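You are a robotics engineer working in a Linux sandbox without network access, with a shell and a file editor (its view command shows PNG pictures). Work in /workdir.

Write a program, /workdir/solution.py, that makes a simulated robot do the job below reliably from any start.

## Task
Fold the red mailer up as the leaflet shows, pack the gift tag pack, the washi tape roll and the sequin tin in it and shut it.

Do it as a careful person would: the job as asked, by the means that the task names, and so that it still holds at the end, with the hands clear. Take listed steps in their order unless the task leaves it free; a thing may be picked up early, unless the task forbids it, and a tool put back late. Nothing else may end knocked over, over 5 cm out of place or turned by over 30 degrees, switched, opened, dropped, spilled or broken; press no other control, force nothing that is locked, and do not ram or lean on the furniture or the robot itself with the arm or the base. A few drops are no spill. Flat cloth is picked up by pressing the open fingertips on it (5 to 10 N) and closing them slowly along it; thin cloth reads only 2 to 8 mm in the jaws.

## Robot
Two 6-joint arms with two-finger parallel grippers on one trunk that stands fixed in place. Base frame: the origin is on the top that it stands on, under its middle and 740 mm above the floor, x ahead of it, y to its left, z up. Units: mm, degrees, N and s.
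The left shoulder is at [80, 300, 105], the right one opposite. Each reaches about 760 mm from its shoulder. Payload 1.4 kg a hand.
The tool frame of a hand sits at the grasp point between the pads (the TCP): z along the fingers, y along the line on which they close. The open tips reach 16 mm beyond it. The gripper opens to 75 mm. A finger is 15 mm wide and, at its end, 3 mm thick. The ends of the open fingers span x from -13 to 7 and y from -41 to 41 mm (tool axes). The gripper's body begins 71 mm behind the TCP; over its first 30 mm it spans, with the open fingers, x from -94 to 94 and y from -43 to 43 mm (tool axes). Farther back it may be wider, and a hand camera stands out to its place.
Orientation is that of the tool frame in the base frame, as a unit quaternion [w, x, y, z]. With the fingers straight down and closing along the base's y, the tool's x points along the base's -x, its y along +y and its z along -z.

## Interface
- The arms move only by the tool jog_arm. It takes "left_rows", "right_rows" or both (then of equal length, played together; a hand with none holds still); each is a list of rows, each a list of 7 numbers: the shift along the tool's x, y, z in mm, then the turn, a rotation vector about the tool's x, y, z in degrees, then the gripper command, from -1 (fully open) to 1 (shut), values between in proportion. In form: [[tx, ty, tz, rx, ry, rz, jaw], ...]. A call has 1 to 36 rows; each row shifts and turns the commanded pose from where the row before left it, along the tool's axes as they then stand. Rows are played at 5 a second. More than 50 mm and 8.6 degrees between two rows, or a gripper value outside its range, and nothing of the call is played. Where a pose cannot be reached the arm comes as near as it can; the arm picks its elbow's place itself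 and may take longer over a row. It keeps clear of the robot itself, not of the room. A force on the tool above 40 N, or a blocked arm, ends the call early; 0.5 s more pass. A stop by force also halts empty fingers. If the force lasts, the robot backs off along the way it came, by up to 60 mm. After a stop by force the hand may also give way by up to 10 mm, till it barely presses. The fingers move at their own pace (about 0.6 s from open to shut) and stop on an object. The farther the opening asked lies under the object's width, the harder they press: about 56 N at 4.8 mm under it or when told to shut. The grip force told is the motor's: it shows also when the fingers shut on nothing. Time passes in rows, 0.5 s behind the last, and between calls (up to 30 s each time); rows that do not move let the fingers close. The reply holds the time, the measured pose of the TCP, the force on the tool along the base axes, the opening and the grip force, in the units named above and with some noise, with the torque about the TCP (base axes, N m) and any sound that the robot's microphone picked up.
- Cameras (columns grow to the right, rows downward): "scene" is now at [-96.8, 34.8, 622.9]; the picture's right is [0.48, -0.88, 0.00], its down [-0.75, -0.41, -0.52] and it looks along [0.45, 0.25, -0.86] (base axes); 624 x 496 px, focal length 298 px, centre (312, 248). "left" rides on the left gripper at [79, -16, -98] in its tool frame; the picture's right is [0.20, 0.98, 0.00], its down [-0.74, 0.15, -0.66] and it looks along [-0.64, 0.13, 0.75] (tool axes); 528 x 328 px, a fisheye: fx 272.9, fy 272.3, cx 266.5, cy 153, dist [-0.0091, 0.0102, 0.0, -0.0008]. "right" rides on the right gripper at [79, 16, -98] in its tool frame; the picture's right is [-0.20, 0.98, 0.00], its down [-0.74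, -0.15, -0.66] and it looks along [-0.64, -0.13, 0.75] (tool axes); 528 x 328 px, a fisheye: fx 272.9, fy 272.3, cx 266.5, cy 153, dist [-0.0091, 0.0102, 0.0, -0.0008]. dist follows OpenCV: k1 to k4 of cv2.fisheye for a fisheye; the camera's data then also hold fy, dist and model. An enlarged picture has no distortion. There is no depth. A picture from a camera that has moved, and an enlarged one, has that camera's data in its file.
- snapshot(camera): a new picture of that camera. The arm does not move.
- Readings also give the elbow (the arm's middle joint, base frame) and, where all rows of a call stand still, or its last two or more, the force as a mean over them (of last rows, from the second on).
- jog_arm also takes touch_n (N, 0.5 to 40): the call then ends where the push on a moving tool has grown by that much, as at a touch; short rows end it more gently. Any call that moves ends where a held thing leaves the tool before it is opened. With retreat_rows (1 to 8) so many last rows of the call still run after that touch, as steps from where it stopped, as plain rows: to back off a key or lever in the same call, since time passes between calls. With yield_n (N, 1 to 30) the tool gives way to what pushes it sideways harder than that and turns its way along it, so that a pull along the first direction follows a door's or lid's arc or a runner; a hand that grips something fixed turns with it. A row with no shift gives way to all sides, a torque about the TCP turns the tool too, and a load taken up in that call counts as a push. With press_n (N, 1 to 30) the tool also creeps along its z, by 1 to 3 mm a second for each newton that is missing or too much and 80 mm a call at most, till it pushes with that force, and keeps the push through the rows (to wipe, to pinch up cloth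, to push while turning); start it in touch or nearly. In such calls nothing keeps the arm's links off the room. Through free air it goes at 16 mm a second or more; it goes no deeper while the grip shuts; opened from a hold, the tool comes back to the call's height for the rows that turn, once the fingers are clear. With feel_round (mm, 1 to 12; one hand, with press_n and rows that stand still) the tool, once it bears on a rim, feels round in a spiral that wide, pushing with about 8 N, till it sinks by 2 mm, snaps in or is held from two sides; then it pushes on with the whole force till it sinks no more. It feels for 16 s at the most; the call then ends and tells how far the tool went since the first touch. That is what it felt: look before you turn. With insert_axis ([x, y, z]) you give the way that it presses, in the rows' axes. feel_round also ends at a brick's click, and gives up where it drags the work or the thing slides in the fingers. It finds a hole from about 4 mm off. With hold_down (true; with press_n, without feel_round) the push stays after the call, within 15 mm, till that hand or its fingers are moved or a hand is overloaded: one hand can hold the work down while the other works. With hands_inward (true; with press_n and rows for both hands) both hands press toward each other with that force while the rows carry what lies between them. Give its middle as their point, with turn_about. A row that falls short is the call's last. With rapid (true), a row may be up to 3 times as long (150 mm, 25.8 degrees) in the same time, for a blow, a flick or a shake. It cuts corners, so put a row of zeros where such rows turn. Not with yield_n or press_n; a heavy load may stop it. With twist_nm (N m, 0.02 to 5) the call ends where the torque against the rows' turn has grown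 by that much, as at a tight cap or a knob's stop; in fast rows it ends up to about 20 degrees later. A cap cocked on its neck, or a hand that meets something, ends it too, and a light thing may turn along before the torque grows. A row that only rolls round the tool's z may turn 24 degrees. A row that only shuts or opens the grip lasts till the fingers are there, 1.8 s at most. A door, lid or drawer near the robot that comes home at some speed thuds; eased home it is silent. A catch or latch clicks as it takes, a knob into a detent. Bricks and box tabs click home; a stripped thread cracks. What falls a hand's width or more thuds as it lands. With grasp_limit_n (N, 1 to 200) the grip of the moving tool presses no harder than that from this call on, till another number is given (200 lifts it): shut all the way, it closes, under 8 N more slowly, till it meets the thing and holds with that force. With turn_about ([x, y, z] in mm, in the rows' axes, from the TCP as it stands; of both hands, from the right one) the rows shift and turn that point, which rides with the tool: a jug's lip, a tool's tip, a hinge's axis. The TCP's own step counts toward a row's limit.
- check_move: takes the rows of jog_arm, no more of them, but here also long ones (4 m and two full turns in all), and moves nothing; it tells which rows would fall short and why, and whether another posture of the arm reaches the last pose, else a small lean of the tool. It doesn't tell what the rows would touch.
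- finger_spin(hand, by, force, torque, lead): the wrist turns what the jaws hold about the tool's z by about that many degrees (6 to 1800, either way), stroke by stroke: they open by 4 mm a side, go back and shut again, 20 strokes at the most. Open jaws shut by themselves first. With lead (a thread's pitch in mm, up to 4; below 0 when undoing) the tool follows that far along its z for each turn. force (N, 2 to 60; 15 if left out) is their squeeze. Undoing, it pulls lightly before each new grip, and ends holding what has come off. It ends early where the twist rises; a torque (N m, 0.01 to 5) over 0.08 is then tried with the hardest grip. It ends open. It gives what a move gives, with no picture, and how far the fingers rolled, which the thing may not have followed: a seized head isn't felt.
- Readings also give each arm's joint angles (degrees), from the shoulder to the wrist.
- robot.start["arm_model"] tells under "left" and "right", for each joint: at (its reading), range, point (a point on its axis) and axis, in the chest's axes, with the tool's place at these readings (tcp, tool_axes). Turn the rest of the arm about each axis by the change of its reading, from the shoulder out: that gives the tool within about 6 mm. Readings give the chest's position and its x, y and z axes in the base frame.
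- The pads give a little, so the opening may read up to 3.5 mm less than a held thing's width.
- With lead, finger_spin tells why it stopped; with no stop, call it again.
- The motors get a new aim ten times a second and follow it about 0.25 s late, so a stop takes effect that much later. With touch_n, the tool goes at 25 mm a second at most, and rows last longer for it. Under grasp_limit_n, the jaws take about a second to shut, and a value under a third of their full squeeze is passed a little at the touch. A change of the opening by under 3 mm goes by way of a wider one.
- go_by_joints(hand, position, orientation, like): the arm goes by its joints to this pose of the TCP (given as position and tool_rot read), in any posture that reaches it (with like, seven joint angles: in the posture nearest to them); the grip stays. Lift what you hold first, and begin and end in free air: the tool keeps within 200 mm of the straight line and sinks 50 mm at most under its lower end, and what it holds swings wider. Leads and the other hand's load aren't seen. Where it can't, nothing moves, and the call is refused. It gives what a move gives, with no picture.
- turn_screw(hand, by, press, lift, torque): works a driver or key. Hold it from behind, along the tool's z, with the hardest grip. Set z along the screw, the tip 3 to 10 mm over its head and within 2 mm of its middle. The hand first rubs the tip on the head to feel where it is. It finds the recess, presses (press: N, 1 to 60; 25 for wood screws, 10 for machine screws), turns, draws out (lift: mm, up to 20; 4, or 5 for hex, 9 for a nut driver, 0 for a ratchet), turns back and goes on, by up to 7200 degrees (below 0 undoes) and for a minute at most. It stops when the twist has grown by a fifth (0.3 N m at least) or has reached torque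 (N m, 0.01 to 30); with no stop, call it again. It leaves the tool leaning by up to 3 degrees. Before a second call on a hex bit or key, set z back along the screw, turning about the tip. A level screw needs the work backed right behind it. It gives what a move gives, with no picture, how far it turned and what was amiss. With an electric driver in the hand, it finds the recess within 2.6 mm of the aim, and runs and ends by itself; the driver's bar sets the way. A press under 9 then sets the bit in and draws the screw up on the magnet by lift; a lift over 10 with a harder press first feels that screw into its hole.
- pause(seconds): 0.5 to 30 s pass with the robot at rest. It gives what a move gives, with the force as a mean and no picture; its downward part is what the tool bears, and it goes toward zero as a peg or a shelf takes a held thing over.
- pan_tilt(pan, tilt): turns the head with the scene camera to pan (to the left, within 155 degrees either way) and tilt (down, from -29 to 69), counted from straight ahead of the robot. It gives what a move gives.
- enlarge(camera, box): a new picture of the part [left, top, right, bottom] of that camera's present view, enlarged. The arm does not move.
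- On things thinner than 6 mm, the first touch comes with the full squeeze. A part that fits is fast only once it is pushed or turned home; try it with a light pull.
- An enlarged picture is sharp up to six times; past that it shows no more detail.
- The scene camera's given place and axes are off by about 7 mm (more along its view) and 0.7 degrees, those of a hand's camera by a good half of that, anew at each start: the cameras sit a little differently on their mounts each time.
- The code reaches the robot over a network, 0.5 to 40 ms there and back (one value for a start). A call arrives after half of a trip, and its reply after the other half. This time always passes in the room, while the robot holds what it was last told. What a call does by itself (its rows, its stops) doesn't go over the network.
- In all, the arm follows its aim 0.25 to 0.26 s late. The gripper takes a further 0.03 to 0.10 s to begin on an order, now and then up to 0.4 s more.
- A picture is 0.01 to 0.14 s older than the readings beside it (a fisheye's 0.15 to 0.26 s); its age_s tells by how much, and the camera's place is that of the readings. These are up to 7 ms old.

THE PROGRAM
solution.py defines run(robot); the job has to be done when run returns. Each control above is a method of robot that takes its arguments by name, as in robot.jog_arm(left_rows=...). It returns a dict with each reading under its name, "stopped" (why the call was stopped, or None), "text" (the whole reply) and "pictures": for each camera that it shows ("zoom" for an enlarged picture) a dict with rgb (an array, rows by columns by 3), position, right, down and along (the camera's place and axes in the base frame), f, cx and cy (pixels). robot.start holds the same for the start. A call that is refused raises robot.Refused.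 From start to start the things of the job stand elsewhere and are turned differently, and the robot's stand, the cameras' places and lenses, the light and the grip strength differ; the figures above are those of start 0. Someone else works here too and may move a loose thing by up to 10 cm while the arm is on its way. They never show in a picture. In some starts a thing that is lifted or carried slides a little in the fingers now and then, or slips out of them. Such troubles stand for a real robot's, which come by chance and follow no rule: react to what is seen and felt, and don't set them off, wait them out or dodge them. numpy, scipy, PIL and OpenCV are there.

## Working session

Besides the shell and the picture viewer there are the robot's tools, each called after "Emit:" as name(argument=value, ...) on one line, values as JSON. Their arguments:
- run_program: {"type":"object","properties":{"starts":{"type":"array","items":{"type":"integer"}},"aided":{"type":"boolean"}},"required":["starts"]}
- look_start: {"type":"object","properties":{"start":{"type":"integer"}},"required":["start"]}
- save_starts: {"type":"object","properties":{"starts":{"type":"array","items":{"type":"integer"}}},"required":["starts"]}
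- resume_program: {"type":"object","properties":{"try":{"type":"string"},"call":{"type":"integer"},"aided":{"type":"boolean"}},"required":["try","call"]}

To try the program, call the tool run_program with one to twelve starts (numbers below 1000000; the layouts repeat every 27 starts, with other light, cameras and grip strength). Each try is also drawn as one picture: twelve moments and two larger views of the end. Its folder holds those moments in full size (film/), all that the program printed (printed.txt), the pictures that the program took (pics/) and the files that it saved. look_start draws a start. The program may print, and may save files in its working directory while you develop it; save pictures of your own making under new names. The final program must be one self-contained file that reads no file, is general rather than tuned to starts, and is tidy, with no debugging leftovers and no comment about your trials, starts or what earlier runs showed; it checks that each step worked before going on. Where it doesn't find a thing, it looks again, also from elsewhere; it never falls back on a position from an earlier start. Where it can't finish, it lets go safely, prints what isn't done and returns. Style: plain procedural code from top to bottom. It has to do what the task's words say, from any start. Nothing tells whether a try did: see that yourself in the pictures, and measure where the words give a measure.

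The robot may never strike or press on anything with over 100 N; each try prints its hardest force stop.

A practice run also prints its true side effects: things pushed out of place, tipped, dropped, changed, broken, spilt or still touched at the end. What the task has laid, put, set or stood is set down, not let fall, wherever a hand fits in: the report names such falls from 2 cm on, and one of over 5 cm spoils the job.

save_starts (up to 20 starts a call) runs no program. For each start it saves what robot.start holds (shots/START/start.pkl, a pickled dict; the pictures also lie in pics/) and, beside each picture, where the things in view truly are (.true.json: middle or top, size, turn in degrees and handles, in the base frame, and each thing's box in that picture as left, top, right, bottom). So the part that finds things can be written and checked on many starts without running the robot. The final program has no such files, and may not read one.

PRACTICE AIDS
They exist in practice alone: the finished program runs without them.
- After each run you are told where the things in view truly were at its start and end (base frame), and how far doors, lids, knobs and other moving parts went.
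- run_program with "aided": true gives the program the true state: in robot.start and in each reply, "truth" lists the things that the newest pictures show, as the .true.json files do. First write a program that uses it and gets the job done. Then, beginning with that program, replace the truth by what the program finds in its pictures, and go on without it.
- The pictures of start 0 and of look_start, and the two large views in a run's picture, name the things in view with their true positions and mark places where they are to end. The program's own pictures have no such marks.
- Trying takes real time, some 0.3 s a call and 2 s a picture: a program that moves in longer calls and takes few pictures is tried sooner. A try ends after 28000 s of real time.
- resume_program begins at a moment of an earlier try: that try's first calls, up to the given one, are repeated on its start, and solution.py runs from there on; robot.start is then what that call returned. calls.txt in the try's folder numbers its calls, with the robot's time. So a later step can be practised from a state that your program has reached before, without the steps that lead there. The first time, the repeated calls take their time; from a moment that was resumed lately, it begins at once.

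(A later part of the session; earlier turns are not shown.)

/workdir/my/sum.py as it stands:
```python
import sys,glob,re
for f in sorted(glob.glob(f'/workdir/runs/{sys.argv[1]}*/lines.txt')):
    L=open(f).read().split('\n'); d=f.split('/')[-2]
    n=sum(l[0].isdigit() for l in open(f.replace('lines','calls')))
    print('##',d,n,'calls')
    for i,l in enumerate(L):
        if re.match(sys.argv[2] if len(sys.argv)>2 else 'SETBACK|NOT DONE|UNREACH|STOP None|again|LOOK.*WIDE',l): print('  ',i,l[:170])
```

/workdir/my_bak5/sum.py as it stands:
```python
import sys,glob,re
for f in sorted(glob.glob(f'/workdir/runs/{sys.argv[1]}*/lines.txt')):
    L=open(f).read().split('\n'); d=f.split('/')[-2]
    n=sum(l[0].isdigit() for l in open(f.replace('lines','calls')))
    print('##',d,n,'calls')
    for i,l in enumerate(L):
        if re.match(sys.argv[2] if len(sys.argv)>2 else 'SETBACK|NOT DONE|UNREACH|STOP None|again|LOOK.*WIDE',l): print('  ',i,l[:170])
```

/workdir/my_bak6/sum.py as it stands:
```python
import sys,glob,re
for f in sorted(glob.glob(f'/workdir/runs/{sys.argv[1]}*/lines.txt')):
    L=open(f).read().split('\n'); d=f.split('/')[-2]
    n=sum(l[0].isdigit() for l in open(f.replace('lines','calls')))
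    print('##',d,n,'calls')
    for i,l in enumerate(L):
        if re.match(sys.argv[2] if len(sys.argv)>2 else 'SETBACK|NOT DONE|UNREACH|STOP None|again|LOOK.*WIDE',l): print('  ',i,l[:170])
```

```bash
cd /workdir; cp -r my my_bak7; python3 my/sum.py 084 | head -80
```

```text
## 084_start12 223 calls
   20 LOOK make_room (21,-243,-6)  mis1098 WIDE | err y-20 x-28 yaw-5
   25 STOP None ["row 3 (row 3: the arm would meet the robot's body; short by 11.0 mm and 0.0 degrees)"]
   26 STOP None ["row 1 (row 1: the arm would meet the robot's body; short by 36.0 mm and 5.0 degrees)"]
   27 SETBACK slide out of reach
   28 LOOK make_room (21,-244,-6)  mis1147 WIDE | err y-19 x-28 yaw-5
   33 STOP None ["row 1 (row 1: the arm would meet the robot's body; short by 8.0 mm and 2.0 degrees)"]
   34 STOP None ["row 1 (row 1: the arm would meet the robot's body; short by 15.0 mm and 4.0 degrees)"]
   35 STOP None ["row 1 (row 1: the arm would meet the robot's body; short by 27.0 mm and 4.0 degrees)"]
   36 STOP None ["row 1 (row 1: the arm would meet the robot's body; short by 38.0 mm and 5.0 degrees)"]
   37 SETBACK slide out of reach
   38 LOOK make_room (21,-244,-6)  mis1187 WIDE | err y-19 x-28 yaw-5
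   43 STOP None ["row 3 (row 3: the arm would meet the robot's body; short by 12.0 mm and 0.0 degrees)"]
   44 STOP None ["row 1 (row 1: the arm would meet the robot's body; short by 38.0 mm and 5.0 degrees)"]
   45 SETBACK slide out of reach
   46 LOOK make_room (22,-244,-6)  mis1141 WIDE | err y-20 x-28 yaw-5
   51 STOP None ["row 1 (row 1: the arm would meet the robot's body; short by 7.0 mm and 2.0 degrees)"]
   52 STOP None ["row 1 (row 1: the arm would meet the robot's body; short by 15.0 mm and 4.0 degrees)"]
   53 STOP None ["row 1 (row 1: the arm would meet the robot's body; short by 27.0 mm and 5.0 degrees)"]
   54 STOP None ["row 1 (row 1: the arm would meet the robot's body; short by 39.0 mm and 5.0 degrees)"]
   55 SETBACK slide out of reach
   56 LOOK make_room (21,-244,-6)  mis1203 WIDE | err y-20 x-28 yaw-5
   58 UNREACH right 32 33 (array([-160.2,  -19.7,  140.8,   72.8,   -1. ,   26.5]), np.float64(-12.172749930424317))
   59 UNREACH right 0 1 (array([-160.2,  -17.7,  144.6,   67. ,   -1. ,   26.5]), np.float64(-12.172749930424317))
   60 UNREACH right 1 3 (array([-160.2,  -17.7,  144.6,   67. ,   -1. ,   26.5]), np.float64(-12.172749930424317))
   61 UNREACH right 0 4 (array([-160.2,  -17.1,  145.4,   65.5,   -1. ,   26.5]), np.float64(-12.172749930424317))
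   62 UNREACH right 5 6 (array([-166.6,  -17.1,  149.5,   61.1,   -4.3,   20.3]), np.float64(-18.567926750074548))
   64 UNREACH right 0 9 (array([-165.2,  -18.1,  150.6,   60.8,   -3.6,   21.4]), np.float64(-17.2372347955301))
   65 STOP None ["row 3 (row 3: the arm would meet the robot's body; short by 4.0 mm and 2.0 degrees)"]
   66 UNREACH right 1 7 (array([-160.8,  -21.4,  153.5,   59.9,   -1.4,   25.2]), np.float64(-12.755963531994809))
   67 STOP None ["row 1 (row 1: the arm would meet the robot's body; short by 7.0 mm and 2.0 degrees)"]
   68 UNREACH right 1 7 (array([-160.8,  -21.4,  153.5,   59.9,   -1.4,   25.2]), np.float64(-12.755963531994809))
   69 STOP None ["row 1 (row 1: the arm would meet the robot's body; short by 7.0 mm and 2.0 degrees)"]
   70 UNREACH right 1 7 (array([-160.8,  -21.4,  153.5,   59.9,   -1.4,   25.2]), np.float64(-12.755963531994809))
   71 STOP None ["row 1 (row 1: the arm would meet the robot's body; short by 7.0 mm and 2.0 degrees)"]
   72 UNREACH right 1 7 (array([-160.8,  -21.4,  153.5,   59.9,   -1.4,   25.2]), np.float64(-12.755963531994809))
   73 STOP None ["row 1 (row 1: the arm would meet the robot's body; short by 7.0 mm and 2.0 degrees)"]
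   74 UNREACH right 1 7 (array([-160.8,  -21.4,  153.5,   59.9,   -1.4,   25.2]), np.float64(-12.755963531994809))
   75 STOP None ["row 1 (row 1: the arm would meet the robot's body; short by 7.0 mm and 2.0 degrees)"]
   76 SETBACK flip out of reach
   77 STOP None ["row 1 (row 1: the arm would meet the robot's body; short by 24.0 mm and 0.0 degrees)"]
   78 STOP None ["row 1 (row 1: the arm would meet the robot's body; short by 22.0 mm and 0.0 degrees)"]
   79 STOP None ["row 1 (row 1: the arm would meet the robot's body; short by 23.0 mm and 0.0 degrees)"]
   80 STOP None ["row 1 (row 1: the arm would meet the robot's body; short by 24.0 mm and 0.0 degrees)"]
   81 STOP None ["row 1 (row 1: the arm would meet the robot's body; short by 24.0 mm and 0.0 degrees)"]
   82 STOP None ["row 1 (row 1: the arm would meet the robot's body; short by 23.0 mm and 0.0 degrees)"]
   83 LOOK raise_front (23,-240,-6)  mis1126 WIDE | err y-20 x-28 yaw-6
   85 UNREACH right 32 33 (array([-161.6,  -20.4,  141.2,   73. ,   -1.3,   25.4]), np.float64(-13.622675358296135))
   86 STOP None ["row 33 (row 33: the arm would meet the robot's body; short by 11.0 mm and 1.0 degrees)"]
   87 UNREACH right 2 3 (array([-161.6,  -18.4,  145. ,   67.2,   -1.3,   25.4]), np.float64(-13.622675358296135))
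   88 STOP None ["row 1 (row 1: the arm would meet the robot's body; short by 3.0 mm and 1.0 degrees)"]
   89 UNREACH right 2 3 (array([-161.6,  -18.4,  145. ,   67.2,   -1.3,   25.4]), np.float64(-13.622675358296135))
   90 STOP None ["row 1 (row 1: the arm would meet the robot's body; short by 4.0 mm and 1.0 degrees)"]
   91 UNREACH right 2 3 (array([-161.6,  -18.4,  145. ,   67.2,   -1.3,   25.4]), np.float64(-13.622675358296135))
   92 STOP None ["row 1 (row 1: the arm would meet the robot's body; short by 3.0 mm and 1.0 degrees)"]
   93 UNREACH right 2 3 (array([-161.6,  -18.4,  145. ,   67.2,   -1.3,   25.4]), np.float64(-13.622675358296135))
   94 STOP None ["row 3 (row 3: the arm would meet the robot's body; short by 12.0 mm and 2.0 degrees)"]
   95 UNREACH right 6 7 (array([-161.6,  -15.8,  148.4,   61.2,   -1.3,   25.4]), np.float64(-13.622675358296135))
   96 UNREACH right 5 6 (array([-168.2,  -17.8,  149.8,   61.4,   -4.6,   19. ]), np.float64(-20.174350460388922))
   98 UNREACH right 0 9 (array([-167. ,  -19. ,  150.8,   61.2,   -3.7,   19.8]), np.float64(-19.025334020977112))
   99 STOP None ["row 2 (row 2: the arm would meet the robot's body; short by 4.0 mm and 1.0 degrees)"]
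   100 UNREACH right 2 9 (array([-164.5,  -21.4,  152.9,   60.6,   -1.8,   21.8]), np.float64(-16.514358928948155))
   101 STOP None ["row 1 (row 1: the arm would meet the robot's body; short by 3.0 mm and 1.0 degrees)"]
   102 UNREACH right 2 9 (array([-164.5,  -21.4,  152.9,   60.6,   -1.8,   21.8]), np.float64(-16.514358928948155))
   103 STOP None ["row 1 (row 1: the arm would meet the robot's body; short by 3.0 mm and 1.0 degrees)"]
   104 UNREACH right 2 9 (array([-164.5,  -21.4,  152.9,   60.6,   -1.8,   21.8]), np.float64(-16.514358928948155))
   105 STOP None ["row 1 (row 1: the arm would meet the robot's body; short by 4.0 mm and 1.0 degrees)"]
   106 UNREACH right 2 9 (array([-164.5,  -21.4,  152.9,   60.6,   -1.8,   21.8]), np.float64(-16.514358928948155))
   107 STOP None ["row 1 (row 1: the arm would meet the robot's body; short by 4.0 mm and 1.0 degrees)"]
   108 UNREACH right 2 9 (array([-164.5,  -21.4,  152.9,   60.6,   -1.8,   21.8]), np.float64(-16.514358928948155))
   109 STOP None ["row 1 (row 1: the arm would meet the robot's body; short by 3.0 mm and 1.0 degrees)"]
   110 SETBACK flip out of reach
   111 STOP None ["row 1 (row 1: the arm would meet the robot's body; short by 23.0 mm and 0.0 degrees)"]
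   112 STOP None ["row 1 (row 1: the arm would meet the robot's body; short by 23.0 mm and 0.0 degrees)"]
   113 STOP None ["row 1 (row 1: the arm would meet the robot's body; short by 23.0 mm and 0.0 degrees)"]
   114 STOP None ["row 1 (row 1: the arm would meet the robot's body; short by 24.0 mm and 0.0 degrees)"]
   115 STOP None ["row 1 (row 1: the arm would meet the robot's body; short by 23.0 mm and 0.0 degrees)"]
   116 STOP None ["row 1 (row 1: the arm would meet the robot's body; short by 24.0 mm and 0.0 degrees)"]
   117 LOOK raise_front (27,-232,-7)  mis1079 WIDE | err y-20 x-27 yaw-6
   119 UNREACH right 32 33 (array([-161.1,  -28.6,  143.7,   73.4,   -3.7,   26.1]), np.float64(-13.06128878960152))Traceback (most recent call last):
  File "/workdir/my/sum.py", line 7, in <module>
    if re.match(sys.argv[2] if len(sys.argv)>2 else 'SETBACK|NOT DONE|UNREACH|STOP None|again|LOOK.*WIDE',l): print('  ',i,l[:170])
                                                                                                              ~~~~~^^^^^^^^^^^^^^^^
BrokenPipeError: [Errno 32] Broken pipe
```

```bash
cd /workdir; cut -c1-190 runs/084_start7/lines.txt | head -90
```

```text
spot gift tag pack 0.84 [ 244. -292.    9.] 92 (array([ 245., -294.,   14.]), 92.0, 0)
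spot washi tape roll 0.78 [ 334. -295.    9.] None (array([ 335., -295.,   14.]), 89.0, 0)
spot sequin tin 0.77 [ 424. -297.    9.] None (array([ 425., -296.,   14.]), 89.0, 0)
leaflet 0.89 [477.  133.2   0. ] -101
board (array([ 332., -294.,    0.]), array([ 60., 140.]))
blank (128,129,274)  0.91 75.00 true (127,131,274) 
ROOMY (135,10,274)  [ 20. 146.   0.] 28
calibrated [7, 7] 68
{'scene': array([-0.4,  1.3, 13. ,  0.7,  0.3, -0.9]), 'left': array([ 0.4, -0.2,  0.3, -2.5, -0.2, -2.3,  3.2,  0. ,  2. ,  0.2, -1.2, -0.3,  3.9,  2. , -3.8, -0.2,  0.3, -0.1]), 'right': a
leaflet 1.0 [486.5 155.8   0. ] -100
board (array([ 348., -290.,    0.]), array([ 60., 140.]))
ROOMY (138,129,274)  [46.  8.  0.] 22
ROOMY (111,179,322)  [ 80. -48.   0.] 4
ROOMY (119,75,226)  [ 74. -20.   0.] 3
shove l -97,266,6 F -5,-0,7 w0 (138,129,274) 
shove l -86,260,6 F -4,-2,6 w0 (137,120,266) 
shove l -85,261,6 F -3,-3,6 w0 (134,107,256) 
shove l -82,260,6 F -5,-4,6 w0 (128,98,248) 
shove l -82,260,6 F -7,-4,7 w0 (122,93,242) 
shove l -85,260,6 F -7,-2,6 w0 (111,85,231) 
LOOK make_room (110,86,231)  mis538  | err
ROOMY (110,86,231)  [ 86. -46.   0.] 8
ROOMY (125,141,279)  [40. 14.  0.] 20
ROOMY (60,60,183)  [132.  14.   0.] 7
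touch l -0,-1,5 F 1,1,14 w0 (109,85,231) 
slid l -11,51,6 F -0,-6,7 w0 (207,30,230) 
LOOK make_room (208,32,231)  mis665  | err
flip ease right 4.010101116256731 [ 0.  0. -1.]
abut r -17,-131,3 F -2,-5,6 w75 (207,30,230) 
anchored r -16,-61,5 F 2,2,18 w75 (207,30,230) 
 r -16,-135,1 F 2,2,18 w75 (207,30,230) 
squeezed r -16,-65,4 F 2,-0,19 w61 (204,33,230) 
8.6
flip r -15,-62,3 F -3,-5,23 w61 (204,33,230) F12
flip r -16,-60,3 F -2,-1,23 w58 (204,33,230) F4
flip r -17,-46,-8 F -2,-1,18 w22 (202,35,231) F4
flipped r -15,-61,38 F 1,-0,-1 w75 (207,30,231) F5
LOOK raise_front (208,31,231) F5 mis634  | err
flip ease right 3.9177693666536424 [ 0.  0. -1.]
abut r -18,-132,3 F -2,-5,7 w75 (207,30,231) F5
anchored r -16,-61,4 F -3,-1,21 w75 (207,30,231) F5
 r -17,-135,2 F -3,-1,21 w75 (207,30,231) F5
squeezed r -16,-61,4 F 1,-0,18 w64 (205,32,231) F5
10.8
flip r -15,-59,3 F -2,-4,23 w64 (205,32,231) F17
flip r -15,-58,3 F -1,-2,22 w61 (205,32,231) F26
flip r -16,-49,-7 F 1,1,20 w29 (205,32,231) F5
flipped r -15,-62,37 F -0,-0,-1 w74 (208,29,231) F6
LOOK raise_front (208,31,232) F6 mis616  | err
flip ease right 3.7433575675936104 [ 0.  0. -1.]
abut r -16,-132,3 F -3,-5,7 w75 (208,29,231) F6
anchored r -15,-61,4 F -3,-3,21 w74 (208,29,231) F6
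 r -16,-134,2 F -3,-3,21 w74 (208,29,231) F6
squeezed r -16,-60,4 F -1,-2,20 w65 (206,30,231) F6
12.9
flip r -15,-58,3 F -2,-4,23 w64 (206,30,231) F18
flip r -15,-57,3 F -2,-2,24 w64 (206,30,231) F27
flip r -15,-46,-6 F -2,2,21 w28 (206,30,231) F8
flipped r -14,-60,37 F -3,-0,-1 w75 (206,30,231) F8
LOOK raise_front (207,32,232) F8 mis642  | err
flip ease right 3.5232205143377207 [ 0.  0. -1.]
abut r -17,-131,3 F -2,-6,6 w75 (206,30,231) F8
anchored r -16,-61,5 F 4,3,17 w74 (206,30,231) F8
 r -16,-135,1 F 4,3,17 w74 (206,30,231) F8
squeezed r -16,-65,4 F -0,-0,19 w61 (203,33,231) F8
11.4
flip r -15,-61,3 F -2,-4,23 w61 (203,33,231) F20
flip r -15,-60,3 F -1,-2,23 w62 (203,33,231) F27
flip r -17,-48,-6 F -0,0,19 w28 (202,34,232) F8
flipped r -16,-63,38 F -0,-1,-1 w75 (206,30,232) F8
LOOK raise_front (207,32,232) F8 mis632  | err
flip ease right 3.2719352824029393 [ 0.  0. -1.]
abut r -17,-132,3 F -3,-6,5 w75 (206,30,232) F8
anchored r -16,-60,5 F -3,-1,19 w75 (206,30,232) F8
 r -17,-134,2 F -3,-1,19 w75 (206,30,232) F8
squeezed r -16,-61,5 F 0,-1,17 w64 (204,32,232) F8
11.4
flip r -14,-59,3 F -3,-2,24 w64 (204,32,232) F20
flip r -15,-58,3 F -1,-3,21 w63 (204,32,232) F27
flip r -15,-46,-6 F -1,2,20 w28 (203,33,232) F10
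flipped r -14,-59,39 F 1,1,-1 w75 (204,32,232) F10
LOOK raise_front (205,33,232) F9 mis676  | err
flip ease right 2.854390532545598 [ 0.  0. -1.]
abut r -17,-131,3 F -1,-6,5 w75 (204,32,232) F10
anchored r -17,-58,5 F -3,-4,20 w74 (204,32,232) F10
 r -17,-132,2 F -3,-4,20 w74 (204,32,232) F10
squeezed r -17,-59,5 F -0,-2,19 w66 (202,33,232) F10
10.5
flip r -16,-57,3 F -2,-3,23 w65 (202,33,232) F21
flip r -16,-56,2 F -2,-3,23 w64 (202,33,232) F27
```

```bash
cd /workdir; python3 my/sum.py 084 2>/dev/null | grep -v -E "STOP None|UNREACH" | cut -c1-150 | grep -v "start12" | head -70; echo; cut -c1-170 runs/084_start34/lines.txt | sed -n 6,62p
```

```text
   20 LOOK make_room (21,-243,-6)  mis1098 WIDE | err y-20 x-28 yaw-5
   27 SETBACK slide out of reach
   28 LOOK make_room (21,-244,-6)  mis1147 WIDE | err y-19 x-28 yaw-5
   37 SETBACK slide out of reach
   38 LOOK make_room (21,-244,-6)  mis1187 WIDE | err y-19 x-28 yaw-5
   45 SETBACK slide out of reach
   46 LOOK make_room (22,-244,-6)  mis1141 WIDE | err y-20 x-28 yaw-5
   55 SETBACK slide out of reach
   56 LOOK make_room (21,-244,-6)  mis1203 WIDE | err y-20 x-28 yaw-5
   76 SETBACK flip out of reach
   83 LOOK raise_front (23,-240,-6)  mis1126 WIDE | err y-20 x-28 yaw-6
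   110 SETBACK flip out of reach
   117 LOOK raise_front (27,-232,-7)  mis1079 WIDE | err y-20 x-27 yaw-6
   133 SETBACK flip out of reach
   136 LOOK raise_front (27,-232,-7)  mis1070 WIDE | err y-20 x-27 yaw-6
   152 SETBACK flip out of reach
   154 LOOK raise_front (27,-232,-7)  mis1070 WIDE | err y-20 x-27 yaw-6
   170 SETBACK flip out of reach
   172 LOOK raise_front (27,-232,-7)  mis1070 WIDE | err y-20 x-27 yaw-6
   173 NOT DONE raise the front wall
## 084_start32 526 calls
   248 LOOK wings (264,-15,251) F90 T55 B90 L-3 w+93 w-93 mis654 WIDE | err B+6
## 084_start34 177 calls
   34 SETBACK shove out of reach
   55 SETBACK flip out of reach
   71 SETBACK flip out of reach
   87 SETBACK flip out of reach
   103 SETBACK flip out of reach
   119 SETBACK flip out of reach
   135 SETBACK flip out of reach
   138 NOT DONE raise the front wall
## 084_start35 559 calls
   82 LOOK turn_blank (237,-96,-8) F45 mis1390 WIDE | err fe--20
   94 LOOK raise_back (233,-93,-9) F46 T11 mis1501 WIDE | err T-7 fe--20
   96 LOOK bend_back (233,-89,-10) F46 T11 mis1326 WIDE | err T-7 fe--20
   104 LOOK bend_back (233,-88,-10) F46 T8 B25 mis1440 WIDE | err F+5 T+5 fe--20
   116 LOOK raise_back (232,-88,-10) F41 B85 L-10 be+-16 be--14 mis3279 WIDE | err fe--20
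   132 LOOK turn_blank (223,2,314) F73 B66 L-10 be+-16 be--14 mis3986 WIDE | err F+25 fe-+44 B-11
   144 LOOK turn_blank (271,28,270) F91 B69 L-10 be+-16 be--14 mis1563 WIDE | err F+42 fe-+41
   149 LOOK steady_front (184,-38,250) F83 B73 L-10 be+-16 be--14 mis1287 WIDE | err fe-+33
   156 LOOK turn_in_ear (183,-38,250) F83 B73 L-10 be+-16 be--14 fe--33 mis1052 WIDE | err
   163 LOOK turn_in_ear (183,-39,250) F83 B74 L-10 be+-16 be--14 fe-99 mis987 WIDE | err
   170 LOOK turn_in_ear (183,-40,250) F83 B70 L-10 be+-16 be-87 fe-90 mis1054 WIDE | err
   173 LOOK ears (267,-49,291) F47 B75 L-10 be+-16 be-90 fe-90 mis1674 WIDE | err y+3
   177 LOOK steady_front (265,32,270) F83 B75 L-10 be+-16 be-90 fe-90 mis800 WIDE | err
   184 LOOK turn_in_ear (265,32,270) F83 B75 L-10 be+-16 be-90 fe-90 fe+99 mis823 WIDE | err
   191 LOOK turn_in_ear (264,32,270) F83 B69 L-10 be+87 be-90 fe-90 fe+90 mis906 WIDE | err
   215 LOOK steady_front (271,-4,270) F83 B87 L-10 be-90 fe-90 mis775 WIDE | err
   232 LOOK erect_side (283,-8,270) F89 B92 L-10 be-90 fe-90 o-106 t-97 i-56 mis826 WIDE | err t-+14 o-+16 i--41
   241 LOOK fetch (283,-7,270) F89 B92 L-10 mis770 WIDE | err
   246 LOOK pack (223,100,297) F88 B116 L-10 mis6594 WIDE | err T-7 x+74 B+26 yaw+44 y-41
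   253 LOOK fetch (221,100,298) F85 B116 L-10 mis6263 WIDE | err T-7 x+72 B+25 yaw+46 y-41
   256 LOOK pack (188,152,286) F85 B116 L-10 mis5704 WIDE | err T-7 x+54 B+25 yaw+51 y-84
   263 LOOK fetch (189,152,286) F87 B116 L-10 mis5824 WIDE | err T-7 x+54 B+25 yaw+50 y-84
   266 SETBACK fetch stopped in row 3 (right hand): the force on the tool passed its limit at 40 N (the readings are from after the stop); the command
   274 SETBACK bend_wings row 1 steps farther than a row can; nothing moved
   292 LOOK fold_wings (226,261,-28) F78 B111 L-10 w+86 w--31 mis2811 WIDE | err w--32 w++86 F-6 yaw+56 y-25 T-7 x+89 B+20
   306 SETBACK bend_wings row 11 steps farther than a row can; nothing moved
   311 LOOK fold_wings (221,340,310) F82 B123 L-10 w+62 w-54 mis1395 WIDE | err w-+52 w++61 y+38 T-7 x+52 B+32
   353 LOOK fold_wings (220,355,313) F84 B123 L-10 w+62 w-55 mis927 WIDE | err w-+54 w++62 y+40 T-7 x+48 B+33
   408 LOOK fold_wings (103,459,322) F81 B124 L-10 w+26 w-78 mis1347 WIDE | err w-+77 w++25 y+46 T-7 x+37 B+33
   430 SETBACK bend_wings out of reach
   434 LOOK fold_wings (-60,395,3) F79 B118 L-10 w+76 w-70 mis3844 WIDE | err w-+69 w++76 F-5 yaw-55 y+8 T-7 x-81 B+28
   437 SETBACK crease_wings row 13 steps farther than a row can; nothing moved
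   445 LOOK fold_wings (95,481,317) F84 B122 L-10 w+23 w-79 mis2505 WIDE | err w-+78 w++22 y+45 T-7 x+46 B+31
   446 NOT DONE fold the lid wings
## 084_start50 531 calls
## 084_start53 502 calls
## 084_start58 552 calls
   29 SETBACK flip stopped in row 1 (right hand): the force on the tool passed its limit at 40 N (the readings are from after the stop); the commanded

blank (125,125,275)  0.95 -51.00 true (127,131,274) 
ROOMY (135,10,275)  [ 46. 134.   0.] 26
calibrated [7, 7] 78
{'scene': array([ 2.6, -1.1, 20.5,  0.5, -0. , -0.4]), 'left': array([ 0.3,  0. ,  0.2, -2.5, -0.3, -2.4,  2.2,  1.2,  2.2,  0.2, -1.3, -0.1, -2.6,  0.4, -4.7, -0.5,  0. 
leaflet 1.0 [485.6 156.2   0. ] -100
board (array([ 348., -290.,    0.]), array([ 56., 136.]))
ROOMY (137,130,274)  [46. 14.  0.] 23
ROOMY (110,180,322)  [ 80. -48.   0.] 4
ROOMY (118,76,226)  [ 74. -20.   0.] 4
shove l -99,266,6 F -6,-1,6 w0 (137,130,274) 
shove l -88,260,5 F -6,-2,7 w0 (134,121,267) 
shove l -84,257,5 F -4,-3,5 w0 (131,112,260) 
shove l -84,258,5 F -8,-4,7 w0 (127,98,251) 
shove l -80,257,5 F -7,-4,6 w0 (122,88,243) 
shove l -80,258,5 F -7,-4,6 w0 (111,81,234) 
LOOK make_room (109,81,233)  mis407  | err
ROOMY (109,81,233)  [ 74. -74.   0.] 14
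ROOMY (122,137,281)  [40. 20.  0.] 19
ROOMY (60,53,185)  [132.  20.   0.] 5
shove r -102,270,5 F -6,2,7 w0 (108,81,233) 
shove r -91,270,5 F -5,-1,8 w0 (100,78,226) 
shove r -88,270,5 F -5,-1,5 w0 (89,74,217) 
shove r -87,272,5 F -4,-2,4 w0 (78,70,207) 
STOP None ["row 6 (row 6: the arm would meet the robot's body; short by 5.0 mm and 0.0 degrees)"]
STOP None ["row 1 (row 1: the arm would meet the robot's body; short by 28.0 mm and 4.0 degrees)"]
STOP None ["row 1 (row 1: the arm would meet the robot's body; short by 28.0 mm and 4.0 degrees)"]
STOP None ["row 1 (row 1: the arm would meet the robot's body; short by 27.0 mm and 4.0 degrees)"]
STOP None ["row 1 (row 1: the arm would meet the robot's body; short by 28.0 mm and 4.0 degrees)"]
STOP None ["row 1 (row 1: the arm would meet the robot's body; short by 27.0 mm and 4.0 degrees)"]
SETBACK shove out of reach
LOOK make_room (67,67,195)  mis346  | err
ROOMY (67,67,195)  [126.  14.   0.] 5
ROOMY (111,103,243)  [  94. -120.    0.] 18
ROOMY (11,75,147)  [132.   0.   0.] 34
touch l -129,-0,5 F -1,1,14 w0 (66,65,195) 
slid l -153,-0,7 F 6,-2,6 w0 (229,103,186) 
LOOK make_room (229,104,187)  mis335  | err
ROOMY (229,104,187)  [ -8. -14.   0.] 1
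ROOMY (278,134,235)  [ -92. -128.    0.] 14
ROOMY (175,121,139)  [20.  0.  0.] 1
touch l 1,-2,6 F -1,2,12 w0 (230,103,186) 
slid l 9,9,6 F -2,-2,6 w0 (222,91,187) 
LOOK make_room (222,92,187)  mis301  | err
flip ease right 3.777187743348339 [ 0.3  0.  -1. ]
STOP None ['row 2 (row 2: the arm would meet the other arm; short by 13.0 mm and 3.0 degrees)']
STOP None ['row 1 (row 1: the arm would meet the other arm; short by 20.0 mm and 4.0 degrees)']
STOP None ['row 1 (row 1: the arm would meet the other arm; short by 20.0 mm and 4.0 degrees)']
STOP None ['row 1 (row 1: the arm would meet the other arm; short by 20.0 mm and 4.0 degrees)']
STOP None ['row 1 (row 1: the arm would meet the other arm; short by 20.0 mm and 4.0 degrees)']
STOP None ['row 1 (row 1: the arm would meet the other arm; short by 19.0 mm and 4.0 degrees)']
SETBACK flip out of reach
UNREACH right 2 3 (array([ 83.6,  61.4,  13.8, 105.3, -18. , -90.5]), np.float64(-22.99848512870394))
LOOK raise_front (222,93,187) F-4 mis303  | err
flip ease right 3.5378859914587895 [ 0.3  0.  -1. ]
UNREACH right 37 38 (array([  87.5,   60.2,   35.5,   88.1,  -18.9, -100. ]), np.float64(-0.10888313371403058))
STOP None ['row 36 (row 36: the arm would meet the other arm; short by 19.0 mm and 4.0 degrees)']
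UNREACH right 2 3 (array([  87.5,   60.2,   35.5,   88.1,  -18.9, -100. ]), np.float64(-0.10888313371403058))
```

```bash
cd /workdir; for s in 8 35 50 32 53; do echo "## $s"; grep -E "^(flip|anchored|squeezed|LOOK raise_front|shove|slid|LOOK make)" runs/084_start$s/lines.txt | cut -c1-130 | head -22; done
```

```text
## 8
shove l 95,272,7 F 5,2,3 w0 (149,90,283) 
shove l 87,271,7 F 3,1,4 w0 (143,98,291) 
shove l 88,274,7 F 4,-0,4 w0 (135,108,301) 
shove l 86,276,7 F 4,1,4 w0 (127,115,310) 
shove l 87,279,7 F 4,1,2 w0 (117,120,320) 
shove l 86,283,7 F 4,-0,4 w0 (107,122,329) 
LOOK make_room (107,122,330)  mis121  | err
slid l 48,25,5 F -4,-1,6 w0 (201,120,-26) 
LOOK make_room (200,120,-25)  mis136  | err
flip ease left 3.8337752745827807 [-0.3  0.1 -1. ]
anchored l -27,-61,6 F 1,1,17 w74 (201,120,-26) 
squeezed l -28,-70,5 F -0,-0,18 w55 (199,116,-26) 
flip l -29,-61,4 F 4,-1,22 w39 (199,116,-25) 
flipped l -31,-66,44 F 0,0,-1 w75 (199,120,-26) 
LOOK raise_front (198,119,-25)  mis139  | err
flip ease left 3.8338244061574116 [-0.3  0.1 -1. ]
anchored l -26,-62,6 F 1,3,16 w75 (199,120,-26) 
squeezed l -27,-67,5 F 2,-2,19 w59 (197,117,-26) 
flip l -26,-65,6 F 2,-4,23 w59 (197,117,-26) F12
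flip l -28,-54,1 F 1,1,18 w35 (197,115,-26) 
flipped l -32,-63,47 F 0,1,-2 w74 (196,117,-26) 
LOOK raise_front (195,116,-26)  mis136  | err
## 35
shove l 93,271,7 F 5,3,3 w0 (149,90,283) 
shove l 84,272,7 F 5,1,5 w0 (143,98,291) 
shove l 87,274,6 F 5,0,4 w0 (135,107,301) 
shove l 85,279,6 F 3,-2,5 w0 (126,113,310) 
shove l 87,282,6 F 3,0,3 w0 (116,118,320) 
shove l 85,285,6 F 3,-1,6 w0 (107,121,329) 
LOOK make_room (107,120,330)  mis157  | err
slid l 48,23,5 F -3,-1,8 w0 (205,119,-25) 
LOOK make_room (205,118,-25)  mis122  | err
flip ease left 3.897596867071888 [-0.2  0.1 -1. ]
anchored l -29,-61,6 F 0,2,20 w74 (205,119,-25) 
squeezed l -29,-70,5 F 1,0,21 w56 (203,115,-25) 
flip l -29,-66,5 F 1,-5,25 w56 (203,115,-25) F12
flip l -30,-64,6 F 3,-3,26 w56 (203,115,-25) F26
flip l -29,-53,-5 F 2,6,18 w22 (203,115,-25) 
flipped l -30,-66,44 F 1,1,-2 w75 (203,119,-26) F6
LOOK raise_front (202,118,-25) F5 mis126  | err
flip ease left 3.833551409998691 [-0.3  0.1 -1. ]
anchored l -28,-62,6 F 0,2,18 w75 (203,119,-26) F6
squeezed l -27,-63,5 F 2,-0,20 w63 (201,116,-26) F6
flip l -27,-60,5 F 3,-4,24 w63 (201,116,-26) F17
flip l -29,-58,5 F 4,-2,24 w62 (201,116,-26) F32
## 50
slid l -57,-15,4 F 2,3,1 w0 (234,-3,44) 
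flip ease right 4.00858377307729 [ 0.  0. -1.]
anchored r -31,-57,5 F 2,1,22 w75 (242,-3,44) 
squeezed r -32,-60,5 F 1,-1,21 w66 (244,-4,44) 
flip r -32,-59,4 F -0,-5,24 w65 (244,-4,44) F12
flip r -32,-51,-0 F 2,-1,21 w45 (244,-4,44) 
flipped r -33,-61,37 F 0,-0,-0 w75 (241,-2,44) 
LOOK raise_front (241,-2,45)  mis395  | err
flip ease right 4.008157682047707 [ 0.  0. -1.]
anchored r -31,-55,4 F 3,-2,21 w75 (241,-2,44) 
squeezed r -30,-56,4 F 2,-3,20 w70 (241,-3,44) 
flip r -30,-55,4 F 0,-4,25 w70 (241,-3,44) F12
flip r -30,-55,4 F 0,-3,22 w65 (240,-2,44) F26
flip r -31,-47,-5 F 1,-0,19 w40 (240,-1,44) F11
flipped r -31,-62,42 F -1,0,-1 w75 (237,1,44) F11
LOOK raise_front (237,1,44) F10 mis632  | err
flip ease right 4.006993835512681 [ 0.  0. -1.]
anchored r -32,-57,6 F 3,3,21 w75 (237,1,44) F11
squeezed r -31,-63,4 F 2,-0,22 w62 (239,-2,44) F11
flip r -32,-60,4 F -1,-4,22 w62 (239,-2,44) F23
flip r -32,-59,4 F 0,-5,22 w61 (239,-2,44) F37
flip r -32,-57,4 F 1,-4,21 w61 (239,-2,44) F52
## 32
slid l -90,-48,3 F 4,4,4 w0 (256,62,59) 
slid l -42,-17,3 F 4,3,3 w0 (246,8,55) 
flip ease right 4.018288125548039 [ 0.  0. -1.]
anchored r -29,-56,3 F 1,0,20 w75 (241,9,55) 
squeezed r -30,-55,3 F 1,-1,19 w69 (243,8,55) 
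flip r -30,-54,3 F 2,-5,23 w69 (243,8,55) F12
flip r -30,-52,3 F -0,-3,21 w68 (243,8,55) F28
flip r -29,-39,-12 F 0,1,17 w16 (242,9,55) F8
flipped r -29,-62,39 F -1,-1,-2 w75 (236,11,54) F8
LOOK raise_front (236,11,55) F8 mis84  | err
flip ease right 4.016895207742377 [ 0.  0. -1.]
anchored r -30,-58,3 F 2,-3,20 w75 (236,11,54) F8
squeezed r -31,-58,3 F 1,-2,20 w66 (238,10,55) F8
flip r -31,-56,3 F 2,-4,23 w66 (238,10,55) F20
flip r -31,-55,3 F 0,-3,22 w64 (238,10,55) F35
flip r -31,-56,1 F -1,-3,21 w61 (238,10,55) F49
flip r -31,-55,0 F -1,-3,21 w61 (238,10,55) F64
flipped r -35,-58,39 F -1,1,-1 w75 (238,10,55) F31
LOOK raise_front (238,10,55) F25 mis137  | err F-6
flip ease left 4.004094056501603 [ 0.  0. -1.]
anchored l 22,237,3 F 2,-2,22 w74 (270,-93,-6) F44
squeezed l 22,239,2 F 0,1,23 w63 (270,-88,-6) F44
## 53
slid l -52,3,5 F 5,1,5 w0 (227,13,98) 
flip ease left 4.019675372541759 [ 0.  0. -1.]
anchored l 30,-61,3 F -1,1,19 w75 (216,12,98) 
squeezed l 32,-62,3 F 1,-0,18 w62 (220,12,97) 
flip l 33,-58,2 F -2,-5,23 w62 (220,12,97) F12
flip l 33,-57,1 F -1,-3,22 w62 (220,12,97) F26
flip l 32,-57,2 F -1,-3,22 w62 (220,12,97) F40
flip l 32,-57,1 F -1,-0,23 w61 (220,12,97) F54
flipped l 33,-60,39 F -1,-0,-0 w75 (219,12,97) F25
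LOOK raise_front (220,13,97) F23 mis160  | err
flip ease right 4.00410926361589 [ 0.  0. -1.]
anchored r -24,235,3 F -3,-3,22 w75 (268,94,186) F48
squeezed r -23,239,2 F -1,1,21 w62 (269,90,186) F48
flip r -23,238,2 F -1,5,23 w62 (269,90,186) F48 T10
flip r -24,237,2 F -0,5,22 w61 (269,90,186) F48 T22
flip r -24,236,2 F 1,5,22 w60 (269,90,186) F48 T34
flip r -24,239,1 F 1,7,20 w55 (269,90,186) F48 T44
flipped r -22,239,39 F 1,2,-0 w75 (268,91,186) F48 T19
```

```bash
cd /workdir; grep -n "LOOK" runs/084_start60/lines.txt | cut -c1-150 | tail -22 | head -14; awk 'NR>=150' runs/084_start60/lines.txt | cut -c1-150 | grep -n -A60 "tilted" | head -100
```

```text
65:LOOK bend_back (264,72,183) F49 T5 B25 L3 mis892 WIDE | err F+17
77:LOOK raise_back (265,70,183) F39 B89 be+-18 be--9 mis538  | err
84:LOOK turn_blank (279,55,228) F49 B82 be+-18 be--9 mis0  | err
91:LOOK turn_blank (280,2,271) F49 B80 be+-18 be--9 mis0  | err
94:LOOK steady_front (272,-4,269) F83 B79 be+-18 be--9 mis0  | err
101:LOOK turn_in_ear (272,-4,269) F83 B79 be+-18 be--9 fe-98 mis0  | err
108:LOOK turn_in_ear (272,-4,269) F83 B75 be+-18 be-87 fe-90 mis12  | err
109:LOOK ears (284,-6,271) F49 B77 be+-18 be-90 fe-90 mis37  | err
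112:LOOK steady_front (273,2,271) F83 B78 be+-18 be-90 fe-90 mis0  | err
119:LOOK turn_in_ear (272,3,270) F83 B78 be+-18 be-90 fe-90 fe+100 mis0  | err
126:LOOK turn_in_ear (273,3,270) F83 B73 be+92 be-90 fe-90 fe+90 mis9  | err
130:LOOK erect_side (271,2,270) F83 B90 be+90 be-90 fe-90 fe+90 mis28  | err
152:LOOK erect_side (286,7,268) F55 B86 be+90 be-90 fe-90 fe+90 o+51 t+46 i+61 mis36  | err
155:LOOK steady_front (275,2,271) F83 B83 be+90 be-90 fe-90 fe+90 o+51 t+46 i+61 mis0  | err
```

View /workdir/runs/084_start12/film.png

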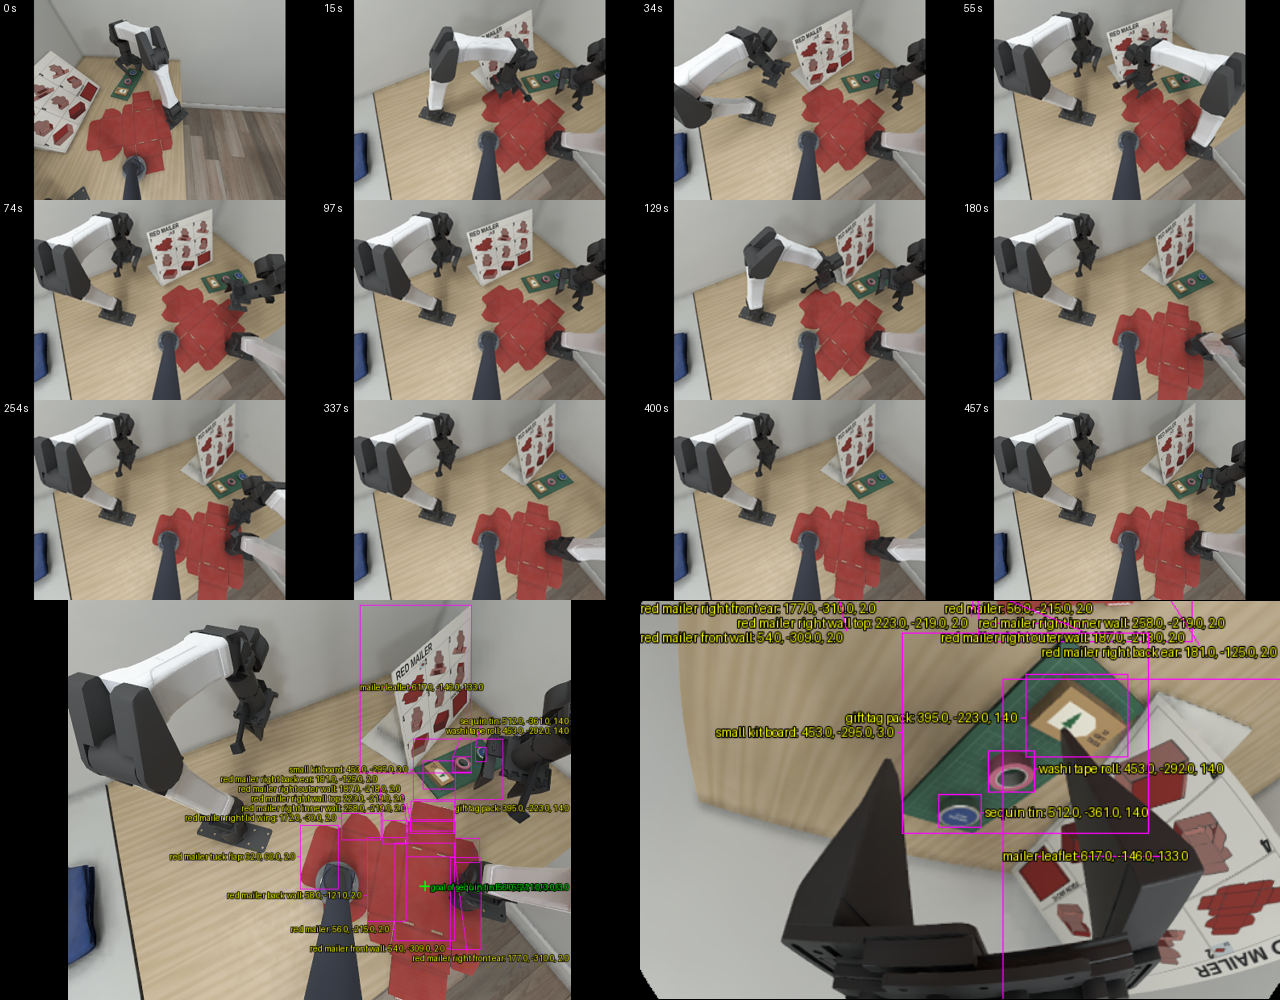

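```bash
cd /workdir; sed -n 126,200p runs/084_start60/lines.txt | cut -c1-150
```

```text
LOOK turn_in_ear (273,3,270) F83 B73 be+92 be-90 fe-90 fe+90 mis9  | err
behind r 80,107,38 F 0,0,1 w0 (272,2,271) F83 B70 fe+98 be+90 fe-96 be-86
square r 80,66,35 F 2,5,-1 w0 (271,2,270) F84 B92 fe+98 be+90 fe-96 be-86
free r 147,88,46 F -2,-3,-1 w0 (271,2,270) F84 B88 fe+98 be+90 fe-96 be-86
LOOK erect_side (271,2,270) F83 B90 be+90 be-90 fe-90 fe+90 mis28  | err
tilted r 254,-1,13 F 1,1,-1 w0 (271,6,270) F82 B87 fe+98 be+90 fe-96 be-86 o-7 tilt7
under r 216,-1,13 F 2,3,-2 w0 (271,6,270) F82 B87 fe+98 be+90 fe-96 be-86 o-7 tilt7
upright l -39,-59,25 F 1,1,17 w2 (270,5,270) F92 B87 fe+98 be+90 o+8 t+5 i+4 fe-96 be-86
roll r 180,-5,76 F 0,-0,-2 w0 (270,5,270) F92 B86 fe+98 be+90 o+37 t+8 i+7 fe-96 be-86
roll r 98,-9,103 F 2,-0,-2 w0 (270,5,270) F92 B86 fe+98 be+90 o+88 t+6 i+5 fe-96 be-86
roll r 71,-8,79 F 3,-1,4 w0 (270,5,270) F92 B86 fe+98 be+94 o+90 t+64 i+16 fe-96 be-86
open r 89,-7,76 F -2,1,3 w58 (270,5,270) F92 B86 fe+98 be+90 o+89 t+71 i+17 fe-96 be-86
comb r 79,-5,58 F -1,1,4 w58 (270,5,270) F91 B86 fe+98 be+90 o+89 t+76 i+36 fe-96 be-86
comb r 78,-3,43 F -1,-1,3 w50 (270,5,270) F91 B86 fe+98 be+90 o+88 t+77 i+52 fe-96 be-86
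comb r 81,-3,34 F -1,0,2 w40 (270,5,270) F91 B86 fe-96 be-86
comb r 85,-3,25 F -1,-0,2 w32 (270,5,270) F91 B86 fe-96 be-86
squeeze r 95,-2,27 F -3,1,1 w8 (270,5,270) F91 B86 fe-96 be-86
drag r 94,-0,16 F 0,-1,8 w9 (270,5,270) F91 B86 fe-96 be-86
eased r 96,-1,8 F 0,-0,3 w14 (270,5,270) F91 B86 fe-96 be-86
squeeze r 95,-1,28 F -1,1,1 w9 (270,5,270) F91 B86 fe-96 be-86
drag r 95,-1,27 F 2,-4,20 w9 (270,5,270) F91 B86 fe-96 be-86
eased r 93,0,8 F -0,0,2 w14 (270,5,270) F91 B86 fe-96 be-86
squeeze r 95,-2,31 F -1,-0,3 w8 (270,5,270) F91 B86 fe-96 be-86
drag r 95,1,21 F 2,-2,12 w9 (270,5,270) F91 B86 fe-96 be-86
eased r 93,0,8 F 1,-0,5 w14 (270,5,270) F91 B86 fe-96 be-86
done r 95,-42,114 F 1,0,-2 w70 (270,5,270) F91 B86 fe-96 be-86
LOOK erect_side (286,7,268) F55 B86 be+90 be-90 fe-90 fe+90 o+51 t+46 i+61 mis36  | err
astride l -37,-80,21 F -0,0,0 w75 (286,6,269) F51 B84 fe+90 be+88 o+51 t+42 i+65 fe-97 be-86
held l -43,-62,25 F 1,2,16 w2 (275,1,272) F83 B82 fe+90 be+88 o+50 t+42 i+65 fe-96 be-85
LOOK steady_front (275,2,271) F83 B83 be+90 be-90 fe-90 fe+90 o+51 t+46 i+61 mis0  | err
behind r 80,108,43 F 1,2,-0 w0 (275,1,271) F83 B82 fe+90 be+88 o+50 t+42 i+65 fe-96 be-85
square r 77,68,40 F 1,5,-0 w0 (272,0,270) F83 B92 fe+90 be+88 o+53 t+42 i+65 fe-96 be-85
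free r 144,92,51 F -1,-2,0 w0 (272,0,270) F83 B88 fe+90 be+88 o+51 t+42 i+65 fe-96 be-85
LOOK erect_side (272,1,270) F83 B90 be+90 be-90 fe-90 fe+90 o+51 t+46 i+61 mis0  | err
upright l -41,-60,25 F -1,1,16 w2 (271,-1,270) F91 B87 fe+90 be+88 o+51 t+42 i+65 fe-96 be-85
by r 115,11,65 F 0,1,1 w72 (257,-7,265) F92 B88 w+4 fe-96 be-85
catch r 84,0,61 F 3,-0,-0 w72 (261,-5,267) F92 B87 w+6 fe-96 be-85
catch r 80,-0,53 F 5,-2,-3 w72 (262,-4,268) F92 B87 w+10 fe-96 be-85
catch r 74,-7,48 F 6,-2,-3 w72 (266,-2,271) F92 B80 w+44 fe-96 be-85
comb r 74,-7,46 F 3,-1,0 w61 (266,-1,271) F92 B79 w+66 fe-96 be-85
comb r 74,-6,46 F -0,-2,12 w60 (266,-1,271) F92 B79 w+67 fe-96 be-85
comb r 75,-5,44 F 1,-5,17 w60 (266,-1,271) F92 B79 w+65 fe-96 be-85
comb r 75,-5,42 F 1,-6,18 w59 (266,-1,271) F92 B79 w+64 fe-96 be-85
squeeze r 76,-4,42 F -1,-7,14 w59 (266,-1,271) F92 B80 w+63 fe-96 be-85
squeeze r 76,-3,37 F -1,-4,8 w57 (266,-1,271) F92 B80 w+61 fe-96 be-85
squeeze r 76,-3,35 F -1,-4,6 w56 (266,-1,271) F92 B80 w+62 fe-96 be-85
squeeze r 75,-2,35 F -3,-3,6 w56 (266,-2,271) F92 B81 w+62 fe-96 be-85
squeeze r 75,-3,34 F -2,-3,6 w56 (267,-2,271) F92 B81 w+62 fe-96 be-85
squeeze r 75,-3,34 F -2,-4,6 w56 (267,-2,271) F92 B82 w+62 fe-96 be-85
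squeeze r 76,-3,34 F -2,-4,6 w55 (267,-2,271) F92 B82 w+62 fe-96 be-85
drag r 75,4,19 F 2,-6,12 w56 (267,-2,271) F92 B82 w+58 fe-96 be-85
eased r 75,5,18 F -0,-7,10 w56 (267,-2,271) F92 B82 w+58 fe-96 be-85
squeeze r 75,4,25 F -2,-0,-2 w54 (267,-9,270) F92 B82 w+61 fe-96 be-85
squeeze r 75,4,24 F -2,-0,-2 w54 (267,-9,270) F92 B82 w+61 fe-96 be-85
squeeze r 76,4,24 F -2,-1,-3 w54 (267,-9,270) F92 B82 w+61 fe-96 be-85
squeeze r 76,4,23 F -2,-0,-1 w54 (267,-9,270) F92 B82 w+61 fe-96 be-85
squeeze r 76,4,23 F -1,-1,-2 w54 (267,-9,270) F92 B82 w+61 fe-96 be-85
squeeze r 76,4,23 F -1,-1,-2 w54 (267,-9,270) F92 B82 w+61 fe-96 be-85
squeeze r 75,4,23 F -1,-0,-2 w54 (267,-9,270) F92 B82 w+62 fe-96 be-85
drag r 76,4,17 F 2,-8,13 w55 (269,-8,271) F92 B82 w+60 fe-96 be-85
eased r 75,4,17 F 0,-7,12 w55 (269,-8,271) F92 B82 w+60 fe-96 be-85
squeeze r 75,3,22 F -2,-2,-3 w54 (267,-11,270) F92 B82 w+62 fe-96 be-85
squeeze r 75,4,22 F 0,-1,-3 w54 (267,-11,270) F92 B82 w+62 fe-96 be-85
squeeze r 75,4,22 F -2,-2,-2 w54 (267,-11,270) F92 B82 w+62 fe-96 be-85
squeeze r 75,4,22 F -0,-2,-3 w54 (267,-11,270) F92 B82 w+62 fe-96 be-85
squeeze r 75,3,22 F -1,-1,-3 w54 (267,-11,270) F92 B82 w+62 fe-96 be-85
squeeze r 75,4,22 F -0,-1,-2 w54 (267,-11,270) F92 B82 w+63 fe-96 be-85
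squeeze r 75,4,22 F -1,-2,-3 w54 (267,-11,270) F92 B82 w+63 fe-96 be-85
drag r 76,5,17 F 1,-7,12 w55 (269,-9,270) F92 B82 w+61 fe-96 be-85
eased r 75,5,17 F -0,-7,11 w55 (269,-9,270) F92 B82 w+61 fe-96 be-85
done r 84,-36,108 F 0,0,-2 w71 (267,-12,269) F92 B79 w+35 fe-96 be-85
LOOK erect_side (281,-11,266) F55 B80 be-90 fe-90 mis1092 WIDE | err w+-34 t++29 i++33
astride l -35,-82,23 F -1,1,2 w75 (282,-12,266) F54 B79 fe+90 be+87 w+34 o+40 t+6 i+60 fe-96 be-85
held l -42,-62,21 F 0,2,14 w3 (273,3,271) F82 B78 fe+90 be+87 w+34 o+40 t+6 i+60 fe-96 be-85
LOOK steady_front (272,4,271) F83 B79 be-90 fe-90 mis1067 WIDE | err w+-34 t++29 i++33
```

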